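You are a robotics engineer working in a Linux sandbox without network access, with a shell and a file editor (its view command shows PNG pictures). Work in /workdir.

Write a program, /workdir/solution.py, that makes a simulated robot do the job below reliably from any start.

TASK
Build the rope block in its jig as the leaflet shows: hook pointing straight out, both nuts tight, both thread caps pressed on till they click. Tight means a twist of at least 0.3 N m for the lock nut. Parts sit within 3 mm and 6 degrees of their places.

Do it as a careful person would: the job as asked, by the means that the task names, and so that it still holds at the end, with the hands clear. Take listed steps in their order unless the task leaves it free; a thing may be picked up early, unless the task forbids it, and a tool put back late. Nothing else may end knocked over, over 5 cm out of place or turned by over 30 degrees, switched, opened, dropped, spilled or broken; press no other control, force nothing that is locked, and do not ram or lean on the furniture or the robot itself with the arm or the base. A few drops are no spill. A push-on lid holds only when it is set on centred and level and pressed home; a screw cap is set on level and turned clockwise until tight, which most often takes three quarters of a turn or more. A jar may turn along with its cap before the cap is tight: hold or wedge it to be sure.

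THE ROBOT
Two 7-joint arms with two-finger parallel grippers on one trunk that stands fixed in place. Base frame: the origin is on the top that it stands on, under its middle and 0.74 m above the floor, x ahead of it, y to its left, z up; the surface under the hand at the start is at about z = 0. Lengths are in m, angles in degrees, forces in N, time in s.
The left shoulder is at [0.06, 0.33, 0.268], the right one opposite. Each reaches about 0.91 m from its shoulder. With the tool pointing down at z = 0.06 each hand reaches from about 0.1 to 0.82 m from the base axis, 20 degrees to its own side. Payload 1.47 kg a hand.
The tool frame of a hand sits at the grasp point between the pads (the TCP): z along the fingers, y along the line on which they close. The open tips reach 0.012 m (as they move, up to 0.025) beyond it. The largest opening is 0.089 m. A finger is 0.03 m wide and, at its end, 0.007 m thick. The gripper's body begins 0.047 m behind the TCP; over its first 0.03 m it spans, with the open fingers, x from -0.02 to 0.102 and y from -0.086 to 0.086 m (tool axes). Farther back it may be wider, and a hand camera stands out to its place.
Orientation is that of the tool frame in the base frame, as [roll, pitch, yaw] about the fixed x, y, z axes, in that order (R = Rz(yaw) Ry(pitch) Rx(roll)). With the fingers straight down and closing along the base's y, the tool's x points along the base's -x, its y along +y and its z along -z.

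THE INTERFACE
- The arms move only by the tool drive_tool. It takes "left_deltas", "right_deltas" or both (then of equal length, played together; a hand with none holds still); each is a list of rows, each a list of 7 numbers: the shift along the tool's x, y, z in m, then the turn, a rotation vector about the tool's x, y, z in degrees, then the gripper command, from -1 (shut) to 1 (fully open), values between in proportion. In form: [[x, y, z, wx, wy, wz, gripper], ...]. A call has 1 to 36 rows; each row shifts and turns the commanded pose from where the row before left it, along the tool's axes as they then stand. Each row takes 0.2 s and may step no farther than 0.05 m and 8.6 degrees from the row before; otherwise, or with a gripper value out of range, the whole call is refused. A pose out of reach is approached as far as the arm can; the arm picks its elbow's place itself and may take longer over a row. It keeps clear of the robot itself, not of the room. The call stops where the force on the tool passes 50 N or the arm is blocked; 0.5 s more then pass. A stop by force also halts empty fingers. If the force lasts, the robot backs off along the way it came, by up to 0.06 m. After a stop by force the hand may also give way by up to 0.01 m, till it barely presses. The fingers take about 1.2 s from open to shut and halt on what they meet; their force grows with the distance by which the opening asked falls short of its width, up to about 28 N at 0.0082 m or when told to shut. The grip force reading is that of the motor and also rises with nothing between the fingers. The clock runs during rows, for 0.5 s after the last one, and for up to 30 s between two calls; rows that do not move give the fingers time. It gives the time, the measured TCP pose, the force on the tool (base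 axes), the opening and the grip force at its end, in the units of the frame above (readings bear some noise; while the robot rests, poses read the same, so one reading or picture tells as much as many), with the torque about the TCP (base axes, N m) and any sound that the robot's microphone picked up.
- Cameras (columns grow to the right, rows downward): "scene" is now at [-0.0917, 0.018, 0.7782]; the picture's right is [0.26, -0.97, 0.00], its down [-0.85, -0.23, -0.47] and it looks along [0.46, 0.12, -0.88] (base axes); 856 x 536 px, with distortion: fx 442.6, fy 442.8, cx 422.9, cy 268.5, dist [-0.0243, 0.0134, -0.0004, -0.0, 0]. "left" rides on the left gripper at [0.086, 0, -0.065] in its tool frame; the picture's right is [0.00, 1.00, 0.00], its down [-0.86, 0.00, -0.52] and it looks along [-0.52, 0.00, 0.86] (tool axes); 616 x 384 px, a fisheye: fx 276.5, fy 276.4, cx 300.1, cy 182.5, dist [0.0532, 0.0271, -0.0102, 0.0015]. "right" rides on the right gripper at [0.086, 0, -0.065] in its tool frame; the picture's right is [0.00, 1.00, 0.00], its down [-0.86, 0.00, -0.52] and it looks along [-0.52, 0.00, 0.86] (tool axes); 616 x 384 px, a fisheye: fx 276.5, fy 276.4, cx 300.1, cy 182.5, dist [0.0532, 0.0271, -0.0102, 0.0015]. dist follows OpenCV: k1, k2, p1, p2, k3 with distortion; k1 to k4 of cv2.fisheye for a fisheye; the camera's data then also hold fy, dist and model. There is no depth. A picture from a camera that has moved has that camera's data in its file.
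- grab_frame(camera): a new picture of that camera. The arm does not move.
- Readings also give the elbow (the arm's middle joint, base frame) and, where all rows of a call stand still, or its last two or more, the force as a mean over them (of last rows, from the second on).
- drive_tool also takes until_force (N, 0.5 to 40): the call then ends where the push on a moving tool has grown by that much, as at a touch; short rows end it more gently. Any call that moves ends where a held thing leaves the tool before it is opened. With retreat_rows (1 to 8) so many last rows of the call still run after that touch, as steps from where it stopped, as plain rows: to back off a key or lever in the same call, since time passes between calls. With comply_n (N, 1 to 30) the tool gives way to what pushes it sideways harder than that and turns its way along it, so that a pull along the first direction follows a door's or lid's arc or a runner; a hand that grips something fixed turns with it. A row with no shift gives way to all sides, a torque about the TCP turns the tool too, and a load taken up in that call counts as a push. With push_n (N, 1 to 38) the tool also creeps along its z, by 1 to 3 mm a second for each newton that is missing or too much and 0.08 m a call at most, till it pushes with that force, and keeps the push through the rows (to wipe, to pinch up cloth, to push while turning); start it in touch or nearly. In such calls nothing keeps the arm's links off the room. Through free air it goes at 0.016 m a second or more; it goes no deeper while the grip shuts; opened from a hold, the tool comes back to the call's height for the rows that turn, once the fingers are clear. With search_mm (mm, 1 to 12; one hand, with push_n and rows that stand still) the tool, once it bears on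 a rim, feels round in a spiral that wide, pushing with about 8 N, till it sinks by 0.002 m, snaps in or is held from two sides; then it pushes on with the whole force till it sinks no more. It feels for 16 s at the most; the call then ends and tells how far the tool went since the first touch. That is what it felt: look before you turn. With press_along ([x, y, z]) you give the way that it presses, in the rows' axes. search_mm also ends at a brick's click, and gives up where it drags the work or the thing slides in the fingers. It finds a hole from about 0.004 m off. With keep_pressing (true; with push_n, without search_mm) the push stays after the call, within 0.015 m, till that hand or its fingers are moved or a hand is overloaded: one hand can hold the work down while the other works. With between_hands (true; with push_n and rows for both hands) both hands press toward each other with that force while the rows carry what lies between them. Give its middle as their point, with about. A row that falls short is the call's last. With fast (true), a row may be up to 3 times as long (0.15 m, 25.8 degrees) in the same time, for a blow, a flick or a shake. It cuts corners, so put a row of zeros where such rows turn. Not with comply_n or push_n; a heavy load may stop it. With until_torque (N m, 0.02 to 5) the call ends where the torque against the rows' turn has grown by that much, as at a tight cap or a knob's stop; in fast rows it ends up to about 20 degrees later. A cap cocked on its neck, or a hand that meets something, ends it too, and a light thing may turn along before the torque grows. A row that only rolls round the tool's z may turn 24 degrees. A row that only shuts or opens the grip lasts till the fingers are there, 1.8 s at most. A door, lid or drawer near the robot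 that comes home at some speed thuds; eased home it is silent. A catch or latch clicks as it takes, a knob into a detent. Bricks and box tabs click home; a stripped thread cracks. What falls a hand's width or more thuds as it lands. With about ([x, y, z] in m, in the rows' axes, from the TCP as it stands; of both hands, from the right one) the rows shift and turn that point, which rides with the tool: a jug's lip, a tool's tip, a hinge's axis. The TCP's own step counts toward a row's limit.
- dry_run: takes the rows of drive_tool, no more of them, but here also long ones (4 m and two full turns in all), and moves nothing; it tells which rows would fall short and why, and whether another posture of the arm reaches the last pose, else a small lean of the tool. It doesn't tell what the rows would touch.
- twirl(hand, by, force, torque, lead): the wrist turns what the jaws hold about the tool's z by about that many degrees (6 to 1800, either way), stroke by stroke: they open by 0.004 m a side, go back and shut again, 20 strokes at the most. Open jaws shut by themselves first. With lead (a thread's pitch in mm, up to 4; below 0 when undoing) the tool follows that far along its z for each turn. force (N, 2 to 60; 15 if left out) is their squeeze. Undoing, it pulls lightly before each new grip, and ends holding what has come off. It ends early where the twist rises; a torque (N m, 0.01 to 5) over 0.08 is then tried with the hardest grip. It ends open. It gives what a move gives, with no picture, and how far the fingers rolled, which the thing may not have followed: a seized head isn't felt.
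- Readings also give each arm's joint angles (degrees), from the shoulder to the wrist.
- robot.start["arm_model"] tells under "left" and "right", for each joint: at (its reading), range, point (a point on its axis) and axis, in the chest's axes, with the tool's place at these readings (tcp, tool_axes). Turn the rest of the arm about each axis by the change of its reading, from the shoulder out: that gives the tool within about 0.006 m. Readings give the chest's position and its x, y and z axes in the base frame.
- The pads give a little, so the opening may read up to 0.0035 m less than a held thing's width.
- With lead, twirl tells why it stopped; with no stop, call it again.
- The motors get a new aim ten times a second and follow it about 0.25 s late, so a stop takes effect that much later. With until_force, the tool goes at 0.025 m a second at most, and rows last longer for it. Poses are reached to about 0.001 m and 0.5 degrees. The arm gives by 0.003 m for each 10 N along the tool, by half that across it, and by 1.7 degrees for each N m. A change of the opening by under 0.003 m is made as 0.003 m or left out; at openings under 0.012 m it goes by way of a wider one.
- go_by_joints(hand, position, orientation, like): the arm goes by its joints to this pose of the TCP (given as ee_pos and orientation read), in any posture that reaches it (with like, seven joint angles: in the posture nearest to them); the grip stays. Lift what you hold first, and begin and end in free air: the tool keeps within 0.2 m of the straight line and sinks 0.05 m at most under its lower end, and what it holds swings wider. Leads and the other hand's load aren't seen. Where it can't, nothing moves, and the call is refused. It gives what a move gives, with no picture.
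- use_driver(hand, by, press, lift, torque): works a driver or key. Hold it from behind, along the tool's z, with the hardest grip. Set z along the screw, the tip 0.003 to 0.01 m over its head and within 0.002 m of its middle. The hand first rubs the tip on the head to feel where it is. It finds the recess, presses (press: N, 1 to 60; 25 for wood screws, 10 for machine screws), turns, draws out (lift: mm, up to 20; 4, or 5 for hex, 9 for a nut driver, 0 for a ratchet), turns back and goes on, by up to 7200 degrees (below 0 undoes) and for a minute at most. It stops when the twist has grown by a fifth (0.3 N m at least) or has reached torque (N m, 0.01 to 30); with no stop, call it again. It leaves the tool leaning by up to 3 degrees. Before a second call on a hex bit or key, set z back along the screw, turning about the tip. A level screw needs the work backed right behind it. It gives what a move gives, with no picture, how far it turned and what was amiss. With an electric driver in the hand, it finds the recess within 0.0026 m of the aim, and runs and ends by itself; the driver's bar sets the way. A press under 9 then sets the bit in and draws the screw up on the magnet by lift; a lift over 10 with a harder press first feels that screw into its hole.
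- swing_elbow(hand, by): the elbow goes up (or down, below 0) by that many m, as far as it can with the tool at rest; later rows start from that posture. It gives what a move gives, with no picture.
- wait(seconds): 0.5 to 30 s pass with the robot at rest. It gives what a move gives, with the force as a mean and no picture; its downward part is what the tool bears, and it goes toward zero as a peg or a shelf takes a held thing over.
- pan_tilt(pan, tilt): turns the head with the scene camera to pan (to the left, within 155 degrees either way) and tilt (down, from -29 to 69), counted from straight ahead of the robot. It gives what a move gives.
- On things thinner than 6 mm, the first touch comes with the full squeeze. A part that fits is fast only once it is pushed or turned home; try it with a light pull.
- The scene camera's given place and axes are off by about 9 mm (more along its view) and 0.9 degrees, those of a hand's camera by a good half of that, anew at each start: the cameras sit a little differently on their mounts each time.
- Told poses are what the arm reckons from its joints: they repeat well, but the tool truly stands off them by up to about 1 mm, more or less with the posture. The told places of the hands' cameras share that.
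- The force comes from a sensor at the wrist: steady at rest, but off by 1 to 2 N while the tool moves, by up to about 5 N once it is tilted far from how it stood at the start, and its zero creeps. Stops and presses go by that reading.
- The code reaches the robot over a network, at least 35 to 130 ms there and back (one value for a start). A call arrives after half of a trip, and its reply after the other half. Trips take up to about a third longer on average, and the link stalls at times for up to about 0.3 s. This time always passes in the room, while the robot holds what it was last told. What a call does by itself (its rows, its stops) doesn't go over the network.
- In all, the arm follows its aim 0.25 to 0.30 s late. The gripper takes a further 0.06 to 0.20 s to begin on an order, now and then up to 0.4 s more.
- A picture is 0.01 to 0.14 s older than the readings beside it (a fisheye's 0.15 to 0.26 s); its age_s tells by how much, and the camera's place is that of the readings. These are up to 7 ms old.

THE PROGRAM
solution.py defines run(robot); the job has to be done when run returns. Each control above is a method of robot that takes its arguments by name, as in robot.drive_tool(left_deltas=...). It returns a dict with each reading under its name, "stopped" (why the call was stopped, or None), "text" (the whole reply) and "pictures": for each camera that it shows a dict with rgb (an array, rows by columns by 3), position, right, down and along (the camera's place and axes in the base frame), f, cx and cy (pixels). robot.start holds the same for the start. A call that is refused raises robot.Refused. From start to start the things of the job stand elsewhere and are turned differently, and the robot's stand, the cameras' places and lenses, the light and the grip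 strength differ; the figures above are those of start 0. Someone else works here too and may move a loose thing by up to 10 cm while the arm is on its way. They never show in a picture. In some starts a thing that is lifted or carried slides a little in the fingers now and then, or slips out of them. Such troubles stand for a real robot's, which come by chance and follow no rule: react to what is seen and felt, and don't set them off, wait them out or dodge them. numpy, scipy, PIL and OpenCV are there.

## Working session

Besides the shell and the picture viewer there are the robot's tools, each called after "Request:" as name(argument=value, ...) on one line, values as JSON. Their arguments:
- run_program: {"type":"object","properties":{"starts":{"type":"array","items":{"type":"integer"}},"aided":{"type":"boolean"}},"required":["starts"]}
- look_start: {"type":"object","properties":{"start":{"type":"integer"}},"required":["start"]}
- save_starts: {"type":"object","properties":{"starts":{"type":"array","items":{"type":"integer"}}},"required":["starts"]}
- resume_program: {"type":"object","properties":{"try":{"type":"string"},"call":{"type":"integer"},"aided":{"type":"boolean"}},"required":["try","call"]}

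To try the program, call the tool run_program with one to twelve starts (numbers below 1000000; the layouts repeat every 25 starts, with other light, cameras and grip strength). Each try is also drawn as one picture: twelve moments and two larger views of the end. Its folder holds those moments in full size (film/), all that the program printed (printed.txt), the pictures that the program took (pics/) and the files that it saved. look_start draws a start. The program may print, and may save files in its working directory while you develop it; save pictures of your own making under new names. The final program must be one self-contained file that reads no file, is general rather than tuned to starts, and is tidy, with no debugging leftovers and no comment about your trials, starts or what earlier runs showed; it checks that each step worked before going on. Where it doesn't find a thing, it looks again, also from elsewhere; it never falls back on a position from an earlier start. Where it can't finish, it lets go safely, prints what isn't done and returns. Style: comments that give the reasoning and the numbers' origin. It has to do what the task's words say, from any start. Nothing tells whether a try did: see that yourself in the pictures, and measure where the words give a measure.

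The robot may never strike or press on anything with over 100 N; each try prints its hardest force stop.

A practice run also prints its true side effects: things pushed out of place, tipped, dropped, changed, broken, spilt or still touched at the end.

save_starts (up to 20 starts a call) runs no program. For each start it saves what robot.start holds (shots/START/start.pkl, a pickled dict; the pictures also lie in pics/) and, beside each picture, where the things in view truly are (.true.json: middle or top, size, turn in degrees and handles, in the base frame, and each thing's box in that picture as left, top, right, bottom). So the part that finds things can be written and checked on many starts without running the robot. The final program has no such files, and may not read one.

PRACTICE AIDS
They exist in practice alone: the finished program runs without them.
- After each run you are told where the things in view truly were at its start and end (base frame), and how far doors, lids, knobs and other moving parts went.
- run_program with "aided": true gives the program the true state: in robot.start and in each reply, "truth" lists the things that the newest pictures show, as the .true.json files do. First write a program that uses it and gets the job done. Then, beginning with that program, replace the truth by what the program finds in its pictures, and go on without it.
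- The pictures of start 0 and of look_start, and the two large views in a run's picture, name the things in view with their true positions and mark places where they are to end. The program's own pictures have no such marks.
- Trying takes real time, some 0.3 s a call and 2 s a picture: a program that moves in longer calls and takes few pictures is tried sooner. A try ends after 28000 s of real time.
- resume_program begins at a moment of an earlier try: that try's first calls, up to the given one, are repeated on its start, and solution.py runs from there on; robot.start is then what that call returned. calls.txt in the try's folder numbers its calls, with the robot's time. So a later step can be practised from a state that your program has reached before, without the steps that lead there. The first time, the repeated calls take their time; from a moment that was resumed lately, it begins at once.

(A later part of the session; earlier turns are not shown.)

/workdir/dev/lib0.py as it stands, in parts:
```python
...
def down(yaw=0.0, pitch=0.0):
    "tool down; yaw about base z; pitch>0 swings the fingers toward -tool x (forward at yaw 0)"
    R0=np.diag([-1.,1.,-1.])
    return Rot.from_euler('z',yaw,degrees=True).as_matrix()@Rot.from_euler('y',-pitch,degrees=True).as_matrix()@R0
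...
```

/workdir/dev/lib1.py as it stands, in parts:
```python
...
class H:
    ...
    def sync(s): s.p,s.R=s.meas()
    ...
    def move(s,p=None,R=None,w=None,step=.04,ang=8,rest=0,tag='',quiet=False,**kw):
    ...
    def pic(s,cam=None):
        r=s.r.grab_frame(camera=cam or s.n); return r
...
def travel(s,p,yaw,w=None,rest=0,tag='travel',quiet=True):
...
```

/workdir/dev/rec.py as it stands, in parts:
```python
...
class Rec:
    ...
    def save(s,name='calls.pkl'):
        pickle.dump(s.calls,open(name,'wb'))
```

```bash
cd /workdir; ls; ls dev runs; cat dev/lib0.py dev/lib1.py dev/rec.py; cat solution.py
```

```text
dev
pics
runs
shots
solution.py
start0
dev:
__pycache__
cal0.py
cam0.py
lib0.py
lib1.py
mont.py
rec.py
t1.py
view.py

runs:
003_start2
004_start1
005_start1
006_start1
007_start1
008_start1
009_start1
010_start1
import numpy as np, math, pickle
from scipy.spatial.transform import Rotation as Rot
def down(yaw=0.0, pitch=0.0):
    "tool down; yaw about base z; pitch>0 swings the fingers toward -tool x (forward at yaw 0)"
    R0=np.diag([-1.,1.,-1.])
    return Rot.from_euler('z',yaw,degrees=True).as_matrix()@Rot.from_euler('y',-pitch,degrees=True).as_matrix()@R0
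class Bot:
    def __init__(s,robot):
        s.r=robot; s.last=robot.start; s.g={'left':1.0,'right':1.0}; s.log=[]
    def pose(s,h):
        return np.array(s.last[h+'_ee_pos'],float), Rot.from_euler('xyz',s.last[h+'_orientation'],degrees=True).as_matrix()
    def rows(s,h,p,R,g,step=0.045,ang=8.0,start=None):
        p0,R0=start or s.pose(h)
        rv=Rot.from_matrix(R0.T@R).as_rotvec(degrees=True)
        n=max(1,math.ceil(np.linalg.norm(p-p0)/step),math.ceil(np.linalg.norm(rv)/ang))
        out=[];Rc=R0
        for i in range(n):
            out.append([*map(float,Rc.T@(p-p0)/n),*map(float,rv/n),float(g)])
            Rc=Rc@Rot.from_rotvec(rv/n,degrees=True).as_matrix()
        return out
    def move(s,h,p,R=None,g=None,step=0.045,ang=8.0,**kw):
        if R is None: R=s.pose(h)[1]
        if g is not None: s.g[h]=g
        p=np.array(p,float)
        rows=s.rows(h,p,R,s.g[h],step,ang)
        while rows:
            s.last=s.r.drive_tool(**{h+'_deltas':rows[:36]},**kw); rows=rows[36:]
            if s.last['stopped']: break
        q,Q=s.pose(h)
        print(h,'t',s.last['time'],'err mm',np.round((q-p)*1e3,1),'deg',np.round(Rot.from_matrix(R.T@Q).as_rotvec(degrees=True),2),'F',s.last[h+'_ft_force'],'w',s.last[h+'_grip_width'],s.last['stopped'],list(s.last.get('pictures',{})))
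        return s.last
    def pic(s,cam):
        r=s.r.grab_frame(camera=cam); return r['pictures'][cam]
import numpy as np, math
from scipy.spatial.transform import Rotation as Rot
from lib0 import down
def tip(w): return np.interp(w,[0,.011,.022,.033,.045,.056,.067,.089],[.025,.0255,.0254,.025,.024,.022,.0198,.0124])
class H:
    def __init__(s,robot,name,g=1.0):
        s.r=robot;s.n=name;s.last=robot.start;s.g=g;s.sync()
    def meas(s): return np.array(s.last[s.n+'_ee_pos'],float),Rot.from_euler('xyz',s.last[s.n+'_orientation'],degrees=True).as_matrix()
    def sync(s): s.p,s.R=s.meas()
    def yaw(s): return math.degrees(math.atan2(-s.R[1,0],-s.R[0,0]))
    def show(s,tag=''):
        l=s.last;n=s.n
        print(f"{n[0]} {tag} t={l['time']} p={l[n+'_ee_pos']} o={l[n+'_orientation']} F={l[n+'_ft_force']} M={l[n+'_moment']} w={l[n+'_grip_width']} gf={l[n+'_gripper_force']}",(l["stopped"] or "")[:32],{k:v for k,v in l.items() if not k.startswith(("stopped","left_",'right_','chest','head','left joints','right joints')) and k not in('text','time','stopped','pictures','truth')})
    def move(s,p=None,R=None,w=None,step=.04,ang=8,rest=0,tag='',quiet=False,**kw):
        p=s.p if p is None else np.array(p,float); R=s.R if R is None else R
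        if w is not None: s.g=float(np.clip(w/.0445-1,-1,1))
        rv=Rot.from_matrix(s.R.T@R).as_rotvec(degrees=True)
        n=max(1,math.ceil(np.linalg.norm(p-s.p)/step),math.ceil(np.linalg.norm(rv)/ang)); rows=[];Rc=s.R
        for i in range(n):
            rows.append([*map(float,Rc.T@(p-s.p)/n),*map(float,rv/n),s.g]); Rc=Rc@Rot.from_rotvec(rv/n,degrees=True).as_matrix()
        rows+=[[0,0,0,0,0,0,s.g]]*rest
        while rows:
            s.last=s.r.drive_tool(**{s.n+'_deltas':rows[:36]},**kw); rows=rows[36:]
            if s.last['stopped']: break
        s.p,s.R=p,R
        if s.last['stopped'] or 'push_n' in kw or 'comply_n' in kw: s.sync()
        if not quiet or s.last['stopped']: s.show(tag)
    def z(s,z,**kw): s.move([*s.p[:2],z],**kw)
    def call(s,name,**kw):
        s.last=getattr(s.r,name)(**kw); s.show(name); s.sync()
    def pic(s,cam=None):
        r=s.r.grab_frame(camera=cam or s.n); return r
def near(r,c,rad=.12):
    for t in r.get('truth',[]):
        if np.hypot(t['centre'][0]-c[0],t['centre'][1]-c[1])<rad: print('      T',t['name'],t['centre'],t['yaw'],t['tilt'],t['foot_top_z'])
def wrap(a): return (a+180)%360-180
def travel(s,p,yaw,w=None,rest=0,tag='travel',quiet=True):
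    sg=1 if s.n=='left' else -1; sh=np.array([.06,.33*sg]); p=np.array(p,float)
    if w is not None: s.g=float(np.clip(w/.0445-1,-1,1))
    pol=lambda q:(np.hypot(*(q[:2]-sh)),math.degrees(math.atan2(q[1]-sh[1],q[0]-sh[0])))
    (r0,a0),(r1,a1)=pol(s.p),pol(p); y0=s.yaw()
    tau0=sg*s.last[s.n+'_joint angles'][6]
    dy=wrap(tau0+(yaw-y0)-(a1-a0))-tau0+(a1-a0)
    n=max(1,math.ceil(abs(dy)/8),math.ceil(np.linalg.norm([r1-r0,max(r0,r1)*math.radians(a1-a0),p[2]-s.p[2]])/.035))
    rows=[];pc,Rc=s.p,s.R
    for i in range(1,n+1):
        u=i/n;r=r0+u*(r1-r0);a=math.radians(a0+u*(a1-a0));q=np.array([sh[0]+r*math.cos(a),sh[1]+r*math.sin(a),s.p[2]+u*(p[2]-s.p[2])]);Q=down(y0+u*dy)
        rows.append([*map(float,Rc.T@(q-pc)),*map(float,Rot.from_matrix(Rc.T@Q).as_rotvec(degrees=True)),s.g]);pc,Rc=q,Q
    rows+=[[0,0,0,0,0,0,s.g]]*rest
    while rows:
        s.last=s.r.drive_tool(**{s.n+'_deltas':rows[:36]}); rows=rows[36:]
    s.p,s.R=pc,Rc
    if np.linalg.norm(s.meas()[0]-s.p)>.003: print('SHORT',s.last['text']); s.sync()
    print('   J',s.last[s.n+'_joint angles'])
    if not quiet: s.show(tag)
H.travel=travel
def home(s,p,yaw):
    sg=1 if s.n=='left' else -1
    a=math.degrees(math.atan2(p[1]-.33*sg,p[0]-.06)); tau=wrap(yaw-a-180)
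    t0=s.last['time']
    s.last=s.r.go_by_joints(hand=s.n,position=list(p),orientation=[180.,0.,wrap(yaw+180.)],like=[-sg*a,-25,0,135,0,70,sg*tau])
    print('   home',s.n,round(s.last['time']-t0,1),s.last[s.n+'_joint angles'],s.last[s.n+'_ee_pos'],s.last[s.n+'_orientation'],s.last['stopped'])
    s.p=np.array(p,float); s.R=down(yaw)
H.home=home
def settle(s):
    p,R=s.meas()
    if np.linalg.norm(p-s.p)>.0008 or Rot.from_matrix(R.T@s.R).magnitude()>.005: print('   resync',np.round((p-s.p)*1e3,1)); s.sync()
H.settle=settle
import pickle, numpy as np
class Rec:
    "Development only: passes calls on to the robot and keeps them for offline study."
    def __init__(s,robot):
        s._r=robot; s.start=robot.start; s.Refused=robot.Refused; s.calls=[('start',{},robot.start)]
    def __getattr__(s,name):
        f=getattr(s._r,name)
        def g(**kw):
            r=f(**kw); s.calls.append((name,kw,r)); return r
        return g
    def save(s,name='calls.pkl'):
        pickle.dump(s.calls,open(name,'wb'))
import sys; sys.path.insert(0,'/workdir/dev')
from lib1 import *
from rec import Rec
def run(robot):
    robot=Rec(robot)
    try: go(robot)
    finally: robot.save()
def go(robot):
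    L,R=H(robot,'left'),H(robot,'right')
    A=np.array([.3001,-.0297]);B=np.array([.3001,-.0757])
    park={'left':[.38,.33,.25],'right':[.38,-.33,.25]}
    def do(h,xy,yaw,w,z0,grip_z,pin,seat,yaw2,tag,uv=(0,0)):
        print('==',tag)
        h.travel([*xy,.17],yaw,w=w+.016)
        if tag in ('spacer','sheave','bush'):
            c=min((t['centre'][:2] for t in h.pic()['truth'] if tag in t['name']),key=lambda c:np.hypot(c[0]-xy[0],c[1]-xy[1]))
            if np.hypot(c[0]-xy[0],c[1]-xy[1])>.002: print('MOVED',c); h.travel([*c,.17],yaw); xy=c
        h.move([*xy,z0+grip_z+tip(w)],down(yaw),step=.025,rest=1,quiet=True)
        h.move(w=0,rest=1,tag='grip'); h.pic()
        zt=.096+grip_z+tip(w)
        h.z(zt+.02,step=.025,quiet=True)
        h.travel([*pin,zt+.02],yaw2,rest=2); h.settle()
        h.move([*pin,zt+.004],down(yaw2),rest=2,tag='above'); r=h.pic()
        if tag=='hook': near(r,pin,.1)
        zs=seat+grip_z+tip(w)
        h.z(zs-.002,step=.005,until_force=4,tag='insert')
        for k in range(12):
            if h.p[2]<max(zs,.05)+.002: break
            rr=.0009*(1+k//6); an=k*np.pi/3*5
            q=np.array(pin)+rr*np.array([np.cos(an),np.sin(an)])
            h.move([*q,h.p[2]+.0015],down(yaw2),quiet=True)
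            h.z(zs-.002,step=.003,until_force=3,tag='peck')
        h.move(w=w+.010,rest=1,quiet=True)
        h.z(.16,rest=2,quiet=True); h.settle(); r=h.pic(); return r
    L.home(park['left'],90); R.home(park['right'],-90)
    do(R,[.401,-.113],-90,.022,0,.006,B,.012,-90,'spacer')
    do(R,[.235,.108],-90,.056,0,.002,A,.012,-90,'sheave')
    do(R,[.25,-.307],-90,.058,.014,0,A,.028,-90,'divider')
    R.home(park['right'],-90)
    do(L,[.378,.308],90,.019,0,.004,B,.032,90,'bush')
    do(L,[.325,.227],90,.056,0,.002,A,.032,90,'sheave')
    L.home(park['left'],90)
    t=[t for t in R.pic('scene')['truth'] if 'lifting' in t['name']][0]; print(t)
    c,s=np.cos(np.radians(t['yaw'])),np.sin(np.radians(t['yaw']))
    g=np.array(t['centre'][:2])+np.array([[c,-s],[s,c]])@[.018,0]
    R.travel([*g,.13],t['yaw'],w=.089)
    near(do(R,g,t['yaw'],.054,0,.002,B+[-.0002,-.0517],.032,-88.3,'hook'),A)
    do(R,[.34,-.307],-90,.058,.014,0,A,.048,-90,'divider')
    R.home(park['right'],-90)
    do(L,[.463,.296],90,.022,0,.004,B,.052,90,'spacer')
    do(L,[.286,.375],90,.056,0,.002,A,.052,90,'sheave')
    L.home(park['left'],90)
    near(do(R,[.43,-.307],-90,.058,.014,0,A,.068,-90,'top'),A)
    R.travel([.466,-.237,.17],-90,w=.04,rest=2); R.pic()
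```

```bash
cd /workdir; cat dev/cam0.py dev/cal0.py dev/view.py dev/mont.py
```

```text
import numpy as np, pickle, cv2
from scipy.spatial.transform import Rotation as Rot
def shots(path,cam):
    calls=pickle.load(open(path,'rb')); out=[]; last=None
    for n,kw,r in calls:
        if cam+'_ee_pos' in r: last=r
        if cam in r.get('pictures',{}): out.append((r['pictures'][cam],last))
    return out
def proj(pic,P,dp=np.zeros(3),dr=np.zeros(3)):
    Rc=np.c_[pic['right'],pic['down'],pic['along']]
    u,_,vt=np.linalg.svd(Rc); Rc=u@vt
    C=pic['position']+Rc@dp; Rc=Rc@Rot.from_rotvec(dr).as_matrix()
    q=(np.atleast_2d(P)-C)@Rc
    r=np.hypot(q[:,0],q[:,1]); th=np.arctan2(r,q[:,2]); k=pic['dist']
    td=th*(1+k[0]*th**2+k[1]*th**4+k[2]*th**6+k[3]*th**8)/np.maximum(r,1e-12)
    return np.c_[pic['f']*q[:,0]*td+pic['cx'],pic['fy']*q[:,1]*td+pic['cy']]
from cam0 import *
from scipy.optimize import least_squares
from scipy.ndimage import map_coordinates
import sys
S=shots('../runs/005_start1/calls.pkl','right')[9:]
def outline(R,r,L,n=160):
    a=np.linspace(0,2*np.pi,n,endpoint=False); t=np.arccos((R-r)/L)
    # by arc length
    l1=R*(2*np.pi-2*t); l2=np.sqrt(L*L-(R-r)**2); l3=2*r*t
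    P=[];N=[]
    for u in np.linspace(t,2*np.pi-t,70): P.append([R*np.cos(u),R*np.sin(u)]);N.append([np.cos(u),np.sin(u)])
    for u in np.linspace(-t,t,25): P.append([L+r*np.cos(u),r*np.sin(u)]);N.append([np.cos(u),np.sin(u)])
    for sg in (1,-1):
        n_=np.array([np.cos(t),sg*np.sin(t)])
        for w in np.linspace(0.05,.95,22): P.append((1-w)*R*n_+w*(np.array([L,0])+r*n_));N.append(n_)
    return np.array(P),np.array(N)
def world(x):
    P,N=outline(*x[9:12]); c,s=np.cos(x[8]),np.sin(x[8]); M=np.array([[c,s],[-s,c]])
    return np.c_[P@M+x[6:8],np.full(len(P),0.012)],np.c_[N@M,np.zeros(len(P))]
x=np.r_[np.zeros(6),0.3,-0.030,-np.pi/2,0.029,0.015,0.046]
for it,rng in enumerate((16,10,5,3,3)):
    obs=[]
    P,N=world(x)
    for pic,r in S:
        im=pic['rgb'].astype(np.float32); F=im[...,1]
        uv=proj(pic,P,x[:3],x[3:6]); n=proj(pic,P+N*1e-4,x[:3],x[3:6])-uv
        T=np.c_[-N[:,1],N[:,0],N[:,2]]; t=proj(pic,P+T*1e-4,x[:3],x[3:6])-uv; t/=np.linalg.norm(t,axis=1)[:,None]
        nn=np.c_[t[:,1],-t[:,0]]; nn*=np.sign((nn*n).sum(1))[:,None]
        s=np.arange(-rng,rng+.01,.25); q=uv[:,None]+nn[:,None]*s[None,:,None]
        red=(im[...,0]-2*im[...,1])/(im.sum(2)+10)
        pr=map_coordinates(cv2.GaussianBlur(F,(0,0),.7),[q[...,1],q[...,0]],order=1,mode='nearest'); g=np.gradient(pr,axis=1); k=g.argmax(1)
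        e=uv+nn*s[k][:,None]
        ins=map_coordinates(red,[(e-3*nn)[:,1],(e-3*nn)[:,0]],order=1); 
        ok=(ins>0.15)&(g.max(1)>4)
        obs.append((e,nn,ok))
    def res(x,per=False):
        P,N=world(x); o=[((proj(pic,P,x[:3],x[3:6])-e)*nn).sum(1)[ok] for (pic,r),(e,nn,ok) in zip(S,obs)]
        return o if per else np.concatenate(o)
    x=least_squares(res,x,loss='soft_l1',f_scale=.5,x_scale=1e-3).x
    print(np.round(x[:3]*1e3,2),np.round(np.degrees(x[3:6]),2),np.round(x[6:8]*1e3,2),np.degrees(x[8]).round(2),np.round(x[9:]*1e3,2),[round(float(np.median(abs(o))),2) for o in res(x,True)])
np.save('/tmp/cal1.npy',x)
def ortho(pic,c,z,half,res):
    g=np.mgrid[half[0]:-half[0]:-res,half[1]:-half[1]:-res]
    P=np.c_[g[0].ravel()+c[0],g[1].ravel()+c[1],np.full(g[0].size,z)]
    uv=proj(pic,P,x[:3],x[3:6]).reshape(g[0].shape+(2,)).astype(np.float32)
    im=cv2.remap(pic['rgb'],uv[...,0],uv[...,1],cv2.INTER_CUBIC)
    for v in np.arange(-.2,.2,.01):
        i=int(round((half[0]-v)/res)); j=int(round((half[1]-v)/res)); col=(255,0,255) if abs(v)<1e-6 else (0,0,255)
        if 0<=i<im.shape[0]: im[i,::4]=col
        if 0<=j<im.shape[1]: im[::4,j]=col
    return im
from PIL import Image
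A=ortho(S[6][0],x[6:8]+[0,-.04],0.012,(.06,.11),.00025)
B=ortho(S[6][0],x[6:8]+[0,-.04],0.096,(.03,.11),.00025)
# T: divider and hook from the first run's views
import json
def load(n):
    p=json.load(open(f'../runs/004_start1/pics/{n}.json')); p={k:(np.array(v) if isinstance(v,list) else v) for k,v in p.items()}; p['rgb']=np.array(Image.open(f'../runs/004_start1/pics/{n}.png').convert('RGB')); return p
C=ortho(load('031_right'),[.34,-.323],0.018,(.06,.11),.00025)
D=ortho(load('022_right'),[.471,.017],0.0075,(.04,.11),.00025)
Image.fromarray(np.hstack([np.vstack([A,B,np.zeros_like(B)[:80]]),np.vstack([C,D])])).save('/tmp/m_a.png')
import sys,pickle,glob
from PIL import Image,ImageDraw
def main(run,sel,cols=3,scale=1.0,out='/tmp/m_a.png'):
    d=glob.glob(f'/workdir/runs/{run}_*')[0]
    calls=pickle.load(open(d+'/calls.pkl','rb'))
    P=[(i,c,p) for i,(n,kw,r) in enumerate(calls) for c,p in r.get('pictures',{}).items() if i]
    if sel=='list': print([(i,c[0]) for i,c,p in P]); return
    a=[]
    for s in sel.split(','):
        lo,hi=(s.split('-')*2)[:2]; a+=[q for q in P if int(lo)<=q[0]<=int(hi)]
    w,h=int(616*scale),int(384*scale)
    W=Image.new('RGB',(w*cols,h*((len(a)+cols-1)//cols)))
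    for k,(i,c,p) in enumerate(a):
        im=Image.fromarray(p['rgb']).resize((w,h),Image.LANCZOS); ImageDraw.Draw(im).text((5,5),f'{i} {c}',fill=(255,255,0)); W.paste(im,((k%cols)*w,(k//cols)*h))
    W.save(out)
if __name__=='__main__':
    main(sys.argv[1],sys.argv[2],*( [int(sys.argv[3])] if len(sys.argv)>3 else []),*([float(sys.argv[4])] if len(sys.argv)>4 else []))
import sys
from PIL import Image
def mont(files,out,cols=2,scale=1.0,rot=False):
    ims=[Image.open(f).convert('RGB') for f in files]
    if rot: ims=[i.rotate(180) for i in ims]
    w,h=int(ims[0].width*scale),int(ims[0].height*scale)
    W=Image.new('RGB',(w*cols,h*((len(ims)+cols-1)//cols)))
    for i,im in enumerate(ims): W.paste(im.resize((w,h),Image.LANCZOS),((i%cols)*w,(i//cols)*h))
    W.save(out)
if __name__=='__main__':
    mont(sys.argv[4:],sys.argv[1],int(sys.argv[2]),abs(float(sys.argv[3])),float(sys.argv[3])<0)
```

View /workdir/start0/pics/000_scene.png

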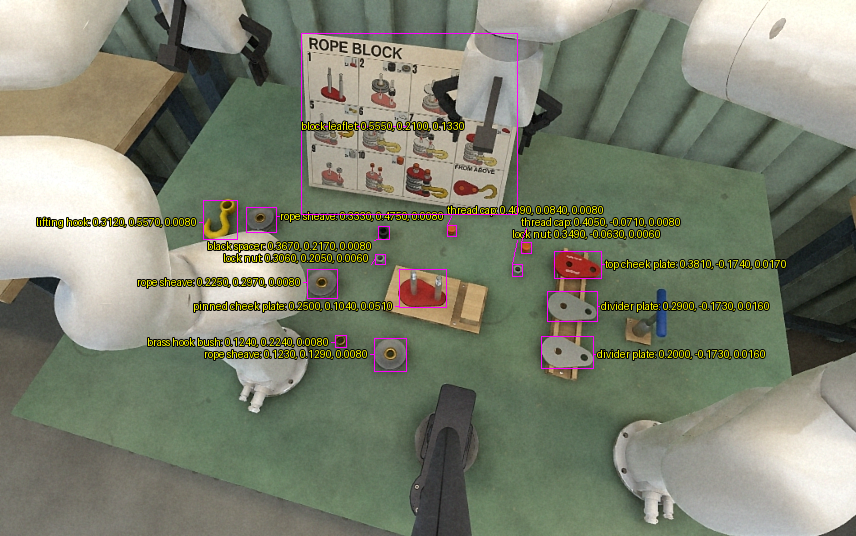

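```bash
cd /workdir; cut -c1-170 runs/010_start1/calls.txt | sed -n 55,130p; grep -n -A14 "== hook" runs/010_start1/printed.txt | cut -c1-260; cd dev; python3 view.py 010 list
```

```text
55 86.9 s drive_tool
56 87.0 s grab_frame
57 89.0 s drive_tool
58 90.7 s drive_tool
59 90.7 s grab_frame
60 92.4 s drive_tool
61 95.2 s drive_tool
62 96.5 s drive_tool
63 96.5 s grab_frame
64 100.4 s drive_tool
65 102.0 s drive_tool
66 103.7 s drive_tool
67 103.7 s grab_frame
68 106.4 s go_by_joints
69 106.5 s grab_frame
70 111.7 s drive_tool
71 112.8 s drive_tool
72 114.8 s drive_tool
73 116.4 s drive_tool
74 116.5 s grab_frame
75 118.1 s drive_tool
76 123.8 s drive_tool
77 125.0 s drive_tool
78 125.1 s grab_frame
79 128.3 s drive_tool
80 129.2 s drive_tool
81 130.7 s drive_tool
82 131.6 s drive_tool
83 133.1 s drive_tool
84 134.0 s drive_tool
85 135.1 s drive_tool
86 135.9 s drive_tool
87 137.1 s drive_tool
88 137.9 s drive_tool
89 139.1 s drive_tool
90 139.9 s drive_tool
91 141.1 s drive_tool
92 141.9 s drive_tool
93 143.1 s drive_tool
94 143.9 s drive_tool
95 145.1 s drive_tool
96 146.0 s drive_tool
97 147.2 s drive_tool
98 148.0 s drive_tool
99 149.1 s drive_tool
100 150.1 s drive_tool
101 151.3 s drive_tool
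102 152.1 s drive_tool
103 153.2 s drive_tool
104 155.0 s drive_tool
105 156.6 s drive_tool
106 156.7 s grab_frame
107 158.7 s drive_tool
108 160.7 s drive_tool
109 162.9 s drive_tool
110 163.0 s grab_frame
111 164.7 s drive_tool
112 167.7 s drive_tool
113 168.9 s drive_tool
114 169.0 s grab_frame
115 171.7 s drive_tool
116 172.5 s drive_tool
117 173.7 s drive_tool
118 174.5 s drive_tool
119 175.7 s drive_tool
120 176.6 s drive_tool
121 177.8 s drive_tool
122 178.6 s drive_tool
123 179.7 s drive_tool
124 180.5 s drive_tool
125 181.6 s drive_tool
126 182.5 s drive_tool
127 183.6 s drive_tool
128 184.4 s drive_tool
129 185.4 s drive_tool
130 186.2 s drive_tool
41:== hook
42-   J [21.1, 19.1, 23.2, 103.6, -8.7, 58.7, 134.5]
43-r grip t=116.4 p=[0.4704, 0.0357, 0.0259] o=[-179.9, 0.1, -86.8] F=[-0.4, -0.7, 0.2] M=[0.08, -0.02, 0.0] w=0.0528 gf=27.2  {}
44-   J [21.1, -25.3, 19.3, 155.5, 11.1, 48.7, -60.2]
45-   resync [-0.1  0.1  0.6]
46-r above t=125.0 p=[0.2997, -0.1274, 0.1245] o=[179.8, 0.2, 91.6] F=[0.1, 0.0, -1.9] M=[-0.02, 0.02, 0.01] w=0.0528 gf=27.0  {}
47-      T rope sheave [0.3, -0.03, 0.04] 17.0 0 [0.032, 0.048]
48-      T rope sheave [0.301, -0.03, 0.02] 155.0 0 [0.012, 0.028]
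49-      T divider plate [0.301, -0.046, 0.03] -90.0 0 [0.028, 0.032]
50-      T brass hook bush [0.3, -0.077, 0.04] -170.0 0 [0.032, 0.048]
51-      T lifting hook [0.3, -0.109, 0.106] -91.0 0 [0.099, 0.114]
52-      T thread cap [0.212, -0.106, 0.008] 99.0 0 [0.0, 0.015]
53-      T pinned cheek plate [0.3, -0.046, 0.051] -90.0 0 [0.006, 0.096]
54-r insert t=128.3 p=[0.3004, -0.1274, 0.0716] o=[179.8, 0.0, 91.7] F=[-0.1, 0.1, -2.1] M=[-0.03, -0.01, 0.0] w=0.0528 gf=27.3 stopped in row 13 (right hand):  {}
55-r peck t=130.7 p=[0.3006, -0.1272, 0.0661] o=[-179.7, 0.0, 91.7] F=[-0.2, 0.0, -2.1] M=[-0.02, -0.03, 0.0] w=0.0528 gf=27.6 stopped in row 5 (right hand): t {}
[(4, 'r'), (7, 'r'), (11, 'r'), (15, 'r'), (17, 'r'), (20, 'r'), (24, 'r'), (28, 'r'), (32, 'r'), (36, 'r'), (40, 'r'), (43, 'l'), (46, 'l'), (50, 'l'), (54, 'l'), (56, 'l'), (59, 'l'), (63, 'l'), (67, 'l'), (69, 's'), (74, 'r'), (78, 'r'), (106, 'r'), (110, 'r'), (114, 'r'), (142, 'r'), (145, 'l'), (148, 'l'), (152, 'l'), (180, 'l'), (182, 'l'), (185, 'l'), (189, 'l'), (217, 'l'), (222, 'r'), (226, 'r'), (254, 'r'), (256, 'r')]
```

```bash
cd /workdir; cp solution.py dev/stack1.py; cat > solution.py <<'EOF'
import sys; sys.path.insert(0,'/workdir/dev')
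from lib1 import *
from rec import Rec
def run(robot):
    robot=Rec(robot)
    try: go(robot)
    finally: robot.save()
def path(h,pts,**kw):
    rows=[];pc,Rc=h.p,h.R
    for q,Q in pts:
        rows.append([*map(float,Rc.T@(q-pc)),*map(float,Rot.from_matrix(Rc.T@Q).as_rotvec(degrees=True)),h.g]);pc,Rc=q,Q
    h.last=h.r.drive_tool(right_deltas=rows,**kw); h.p,h.R=pc,Rc
    if h.last['stopped']: h.sync()
def go(robot):
    robot.start=robot.wait(seconds=.5)
    R=H(robot,'right',g=-1); R.R=down(-88.3)
    B=np.array([.3,-.0768]); yaw=-88.3
    eye=np.array([.0517,0,.0242])   # tool frame, eye bottom centre
    eye=down(yaw).T@np.array([.0007,.0517,-.0242])
    def pose(off,z,tilt):
        Q=down(yaw)@Rot.from_euler('y',-tilt,degrees=True).as_matrix()
        return np.r_[B+np.array(off)*1e-3,z]-Q@eye,Q
    def st(tag):
        T={t['name']:t for t in R.pic()['truth']}; k=T['lifting hook'];b=T.get('brass hook bush',k); l=R.last
        print(tag,l['right_ee_pos'],'F',l['right_ft_force'],'M',l['right_moment'],'hook',k['centre'],k['yaw'],k['tilt'],k['foot_top_z'],'bush',b['centre'][:2])
        return k
    for off in [(0,0),(1.2,0),(-1.2,0),(0,1.2),(0,-1.2),(1.5,1.5),(-1.5,-1.5),(2,0)]:
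        o=np.array(off,float)
        R.move(*pose(o+[0,1.2],.054,5),step=.01,quiet=True)
        pts=[pose(o+[0,1.2],.050,5),pose(o+[0,1.2],.0485,5),pose(o+[0,1.2],.0475,5),pose(o+[0,.2],.047,5),pose(o+[0,-.8],.0465,4),pose(o+[0,-1.5],.046,3),pose(o+[0,-1.5],.045,2),pose(o+[0,-.7],.044,1),pose(o,.043,0),pose(o,.043,0)]
        path(R,pts); st(f'{off} in')
        R.move(*pose(o,.032,0),step=.004,rest=1,quiet=True,until_force=5); k=st('   down')
        if k['foot_top_z'][1]>.0505: break
        R.move(*pose([0,0],.032,0),rest=1,quiet=True)
        R.move(w=.062,rest=1,quiet=True); R.move(w=0,rest=1,quiet=True)
        R.move(*pose([0,0],.058,0),step=.004,rest=1,quiet=True); st('   up')
EOF
```

```text
(no output)
```

Request:
resume_program(try="010_start1", call=78, aided=true)

```text
start 1: the program ran to its end; ended at 144 s after 16 calls; force stops 0; side effects: block hook is still touched; picture: runs/011_start1/film.png
truly, at the start (base frame, m): rope sheave middle [0.286, 0.375, 0.008], turned 148.0 degrees; rope sheave middle [0.325, 0.227, 0.008], turned 17.0 degrees; rope sheave middle [0.235, 0.108, 0.008], turned 155.0 degrees; divider plate middle [0.25, -0.323, 0.016], turned -90.0 degrees; black spacer middle [0.401, -0.113, 0.008], turned -75.0 degrees; divider plate middle [0.34, -0.323, 0.016], turned -90.0 degrees; black spacer middle [0.463, 0.296, 0.008], turned -43.0 degrees; top cheek plate middle [0.43, -0.323, 0.017], turned -90.0 degrees; brass hook bush middle [0.378, 0.308, 0.008], turned -171.0 degrees; lifting hook middle [0.471, 0.017, 0.008], turned 93.0 degrees; lock nut middle [0.341, 0.301, 0.006], turned 4.0 degrees; thread cap middle [0.467, -0.107, 0.008], turned 108.0 degrees; lock nut middle [0.466,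 -0.237, 0.006], turned 136.0 degrees; thread cap middle [0.212, -0.106, 0.008], turned 99.0 degrees; block leaflet middle [0.627, -0.119, 0.133], turned -90.0 degrees; pinned cheek plate middle [0.3, -0.046, 0.051], turned -90.0 degrees
truly, at the end (base frame, m): rope sheave middle [0.286, 0.375, 0.008], turned 148.0 degrees; rope sheave middle [0.3, -0.03, 0.04], turned 17.0 degrees; rope sheave middle [0.301, -0.03, 0.02], turned 155.0 degrees; divider plate middle [0.301, -0.046, 0.03], turned -90.0 degrees; black spacer middle [0.3, -0.076, 0.02], turned -68.0 degrees; divider plate middle [0.34, -0.323, 0.016], turned -90.0 degrees; black spacer middle [0.463, 0.296, 0.008], turned -43.0 degrees; top cheek plate middle [0.43, -0.323, 0.017], turned -90.0 degrees; brass hook bush middle [0.3, -0.076, 0.04], turned -173.0 degrees; lifting hook middle [0.301, -0.11, 0.049], turned -92.0 degrees; lock nut middle [0.341, 0.301, 0.006], turned 4.0 degrees; thread cap middle [0.467, -0.107, 0.008], turned 108.0 degrees; lock nut middle [0.466, -0.237, 0.006], turned 136.0 degrees; thread cap middle [0.212, -0.106, 0.008], turned 99.0 degrees; pinned cheek plate middle [0.3, -0.046, 0.051], turned -90.0 degrees; block leaflet middle [0.627, -0.119, 0.133], turned -90.0 degrees
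(0, 0) in [0.2998, -0.1288, 0.0663] F [0.0, 0.5, -1.8] M [-0.1, 0.01, 0.01] hook [0.3, -0.11, 0.049] -91.0 2 [0.04, 0.058] bush [0.3, -0.077]
r  t=132.1 p=[0.2997, -0.1285, 0.0578] o=[179.9, 0.1, 91.6] F=[0.5, 0.1, -1.8] M=[-0.04, 0.08, 0.0] w=0.0528 gf=27.6 stopped in row 4 (right hand): t {}
   down [0.2997, -0.1285, 0.0578] F [0.5, 0.1, -1.8] M [-0.04, 0.08, 0.0] hook [0.3, -0.11, 0.04] -91.0 0 [0.032, 0.048] bush [0.3, -0.077]
   up [0.2998, -0.1285, 0.0822] F [0.1, 0.5, -2.5] M [-0.09, 0.02, 0.0] hook [0.3, -0.11, 0.065] -91.0 0 [0.058, 0.073] bush [0.3, -0.076]
(1.2, 0) in [0.3011, -0.1284, 0.067] F [0.0, -0.1, -1.3] M [-0.02, 0.03, 0.01] hook [0.301, -0.11, 0.053] -91.0 6 [0.041, 0.065] bush [0.3, -0.076]
r  t=144.1 p=[0.3004, -0.128, 0.0597] o=[-179.8, 0.2, 91.7] F=[0.1, -0.1, -2.3] M=[-0.01, 0.01, 0.0] w=0.0528 gf=27.8 stopped in row 4 (right hand): t {}
   down [0.3004, -0.128, 0.0597] F [0.1, -0.1, -2.3] M [-0.01, 0.01, 0.0] hook [0.301, -0.11, 0.049] -92.0 13 [0.031, 0.068] bush [0.3, -0.076]
```

```bash
cd /workdir; cat > solution.py <<'EOF'
import sys; sys.path.insert(0,'/workdir/dev')
from lib1 import *
from rec import Rec
def run(robot):
    robot=Rec(robot)
    try: go(robot)
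    finally: robot.save()
def r2(a): c,s=np.cos(np.radians(a)),np.sin(np.radians(a)); return np.array([[c,-s],[s,c]])
def go(robot):
    robot.start=robot.wait(seconds=.5)
    R=H(robot,'right',g=1); R.R=down(-90)
    def st(tag):
        T={t['name']:t for t in R.pic()['truth']}; k=T['lifting hook'];b=T.get('brass hook bush',k); l=R.last
        print(tag,l['right_ee_pos'],'F',l['right_ft_force'],'M',l['right_moment'],'w',l['right_grip_width'],'hook',k['centre'],k['yaw'],k['tilt'],k['foot_top_z'],'bush',b['centre'][:2])
        return k
    G=np.array([.0345,.008]); psi=93
    g=np.array([.471,.017])+r2(psi)@(G-[.0337,0])
    R.travel([*g,.12],psi+41.3,w=.021,rest=2); st('over')
    R.z(.0254+.001,step=.02,rest=2,until_force=5,quiet=True); st('down')
    R.move(w=0,rest=2,quiet=True); st('grip')
    R.z(.15,step=.02,rest=2,quiet=True); k=st('up')
    psi=-90; B=np.array([.3,-.0765]); yaw=psi+41.3
    q=B+r2(psi)@G
    R.travel([*q,.15],yaw,rest=2); st('there')
    R.move([*(q+[.011,0]),.128],down(yaw),rest=2,quiet=True)
    R.z(.11,step=.003,until_force=4,rest=0,quiet=True); st('on pin')
    z=R.p[2]
    for d in (.001,.002,.003):
        R.z(z-d,rest=3,quiet=True); st(f'press {d}')
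    R.z(.13,rest=2,quiet=True); st('off')
    R.move([*q,.128],down(yaw),rest=2,quiet=True)
    R.z(.056,step=.004,until_force=3,quiet=True); st('ins')
EOF
```

```text
(no output)
```

Request:
resume_program(try="010_start1", call=69, aided=true)

```text
start 1: the program ran to its end; ended at 141 s after 25 calls; force stops 0; side effects: block hook is still touched; picture: runs/012_start1/film.png
truly, at the start (base frame, m): rope sheave middle [0.286, 0.375, 0.008], turned 148.0 degrees; rope sheave middle [0.325, 0.227, 0.008], turned 17.0 degrees; rope sheave middle [0.235, 0.108, 0.008], turned 155.0 degrees; divider plate middle [0.25, -0.323, 0.016], turned -90.0 degrees; black spacer middle [0.401, -0.113, 0.008], turned -75.0 degrees; divider plate middle [0.34, -0.323, 0.016], turned -90.0 degrees; black spacer middle [0.463, 0.296, 0.008], turned -43.0 degrees; top cheek plate middle [0.43, -0.323, 0.017], turned -90.0 degrees; brass hook bush middle [0.378, 0.308, 0.008], turned -171.0 degrees; lifting hook middle [0.471, 0.017, 0.008], turned 93.0 degrees; lock nut middle [0.341, 0.301, 0.006], turned 4.0 degrees; thread cap middle [0.467, -0.107, 0.008], turned 108.0 degrees; lock nut middle [0.466, -0.237, 0.006], turned 136.0 degrees; thread cap middle [0.212, -0.106, 0.008], turned 99.0 degrees; block leaflet middle [0.627, -0.119, 0.133], turned -90.0 degrees; pinned cheek plate middle [0.3, -0.046, 0.051], turned -90.0 degrees
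truly, at the end (base frame, m): rope sheave middle [0.286, 0.375, 0.008], turned 148.0 degrees; rope sheave middle [0.3, -0.03, 0.04], turned 17.0 degrees; rope sheave middle [0.301, -0.03, 0.02], turned 155.0 degrees; divider plate middle [0.301, -0.046, 0.03], turned -90.0 degrees; black spacer middle [0.3, -0.076, 0.02], turned -67.0 degrees; divider plate middle [0.34, -0.323, 0.016], turned -90.0 degrees; black spacer middle [0.463, 0.296, 0.008], turned -43.0 degrees; top cheek plate middle [0.43, -0.323, 0.017], turned -90.0 degrees; brass hook bush middle [0.301, -0.076, 0.04], turned -169.0 degrees; lifting hook middle [0.3, -0.11, 0.055], turned -87.0 degrees; lock nut middle [0.341, 0.301, 0.006], turned 4.0 degrees; thread cap middle [0.467, -0.107, 0.008], turned 108.0 degrees; lock nut middle [0.466, -0.237, 0.006], turned 136.0 degrees; thread cap middle [0.212, -0.106, 0.008], turned 99.0 degrees; pinned cheek plate middle [0.3, -0.046, 0.051], turned -90.0 degrees; block leaflet middle [0.627, -0.119, 0.133], turned -90.0 degrees
   J [19.2, 20.1, 23.5, 111.2, -10.3, 50.6, 93.7]
over [0.4627, 0.0178, 0.122] F [0.2, -0.1, 0.2] M [0.01, 0.03, 0.0] w 0.0216 hook [0.471, 0.017, 0.008] 93.0 0 [0.0, 0.015] bush [0.3, -0.077]
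down [0.4625, 0.0182, 0.0286] F [0.3, 0.2, 0.0] M [-0.03, 0.04, 0.0] w 0.0216 hook [0.471, 0.017, 0.008] 93.0 0 [0.0, 0.015] bush [0.3, -0.077]
grip [0.4625, 0.0182, 0.0286] F [0.1, 0.5, -0.1] M [-0.09, -0.04, 0.02] w 0.014 hook [0.471, 0.018, 0.008] 96.0 0 [0.0, 0.015] bush [0.3, -0.077]
up [0.4621, 0.0181, 0.1527] F [-0.4, 0.2, -1.9] M [-0.04, -0.06, 0.0] w 0.014 hook [0.471, 0.018, 0.132] 96.0 0 [0.124, 0.139] bush [0.3, -0.077]
   J [20.7, -22.7, 20.7, 151.4, 10.2, 50.2, -98.2]
there [0.3082, -0.111, 0.1514] F [0.0, -0.4, -1.8] M [0.08, -0.02, 0.01] w 0.014 hook [0.3, -0.11, 0.13] -86.0 0 [0.123, 0.138] bush [0.3, -0.077]
r  t=129.7 p=[0.3187, -0.1108, 0.1245] o=[179.7, 0.1, 131.6] F=[-0.2, 0.0, -2.3] M=[0.02, -0.05, 0.01] w=0.014 gf=28.3 stopped in row 4 (right hand): t {}
on pin [0.3187, -0.1108, 0.1245] F [-0.2, 0.0, -2.3] M [0.02, -0.05, 0.01] w 0.014 hook [0.31, -0.111, 0.104] -86.0 0 [0.096, 0.112] bush [0.3, -0.077]
press 0.001 [0.3191, -0.1106, 0.1242] F [-0.2, -0.4, 1.4] M [0.06, 0.06, 0.03] w 0.014 hook [0.31, -0.11, 0.103] -86.0 1 [0.095, 0.111] bush [0.3, -0.076]
press 0.002 [0.3191, -0.1106, 0.1241] F [-0.5, -1.1, 2.6] M [0.15, 0.11, 0.05] w 0.014 hook [0.31, -0.11, 0.103] -86.0 1 [0.095, 0.111] bush [0.3, -0.076]
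press 0.003 [0.3191, -0.1108, 0.1238] F [-1.2, -1.5, 4.3] M [0.15, 0.12, 0.08] w 0.014 hook [0.311, -0.11, 0.103] -86.0 1 [0.095, 0.111] bush [0.3, -0.076]
off [0.3186, -0.1112, 0.1302] F [0.0, 0.2, -2.3] M [-0.02, -0.01, 0.0] w 0.014 hook [0.31, -0.111, 0.109] -86.0 1 [0.101, 0.118] bush [0.3, -0.076]
r  t=140.4 p=[0.3084, -0.1107, 0.076] o=[180.0, -0.2, 131.1] F=[0.1, -0.5, -2.4] M=[0.08, 0.0, 0.01] w=0.014 gf=28.5 stopped in row 15 (right hand):  {}
ins [0.3084, -0.1107, 0.076] F [0.1, -0.5, -2.4] M [0.08, 0.0, 0.01] w 0.014 hook [0.3, -0.11, 0.055] -87.0 1 [0.046, 0.064] bush [0.301, -0.076]
```

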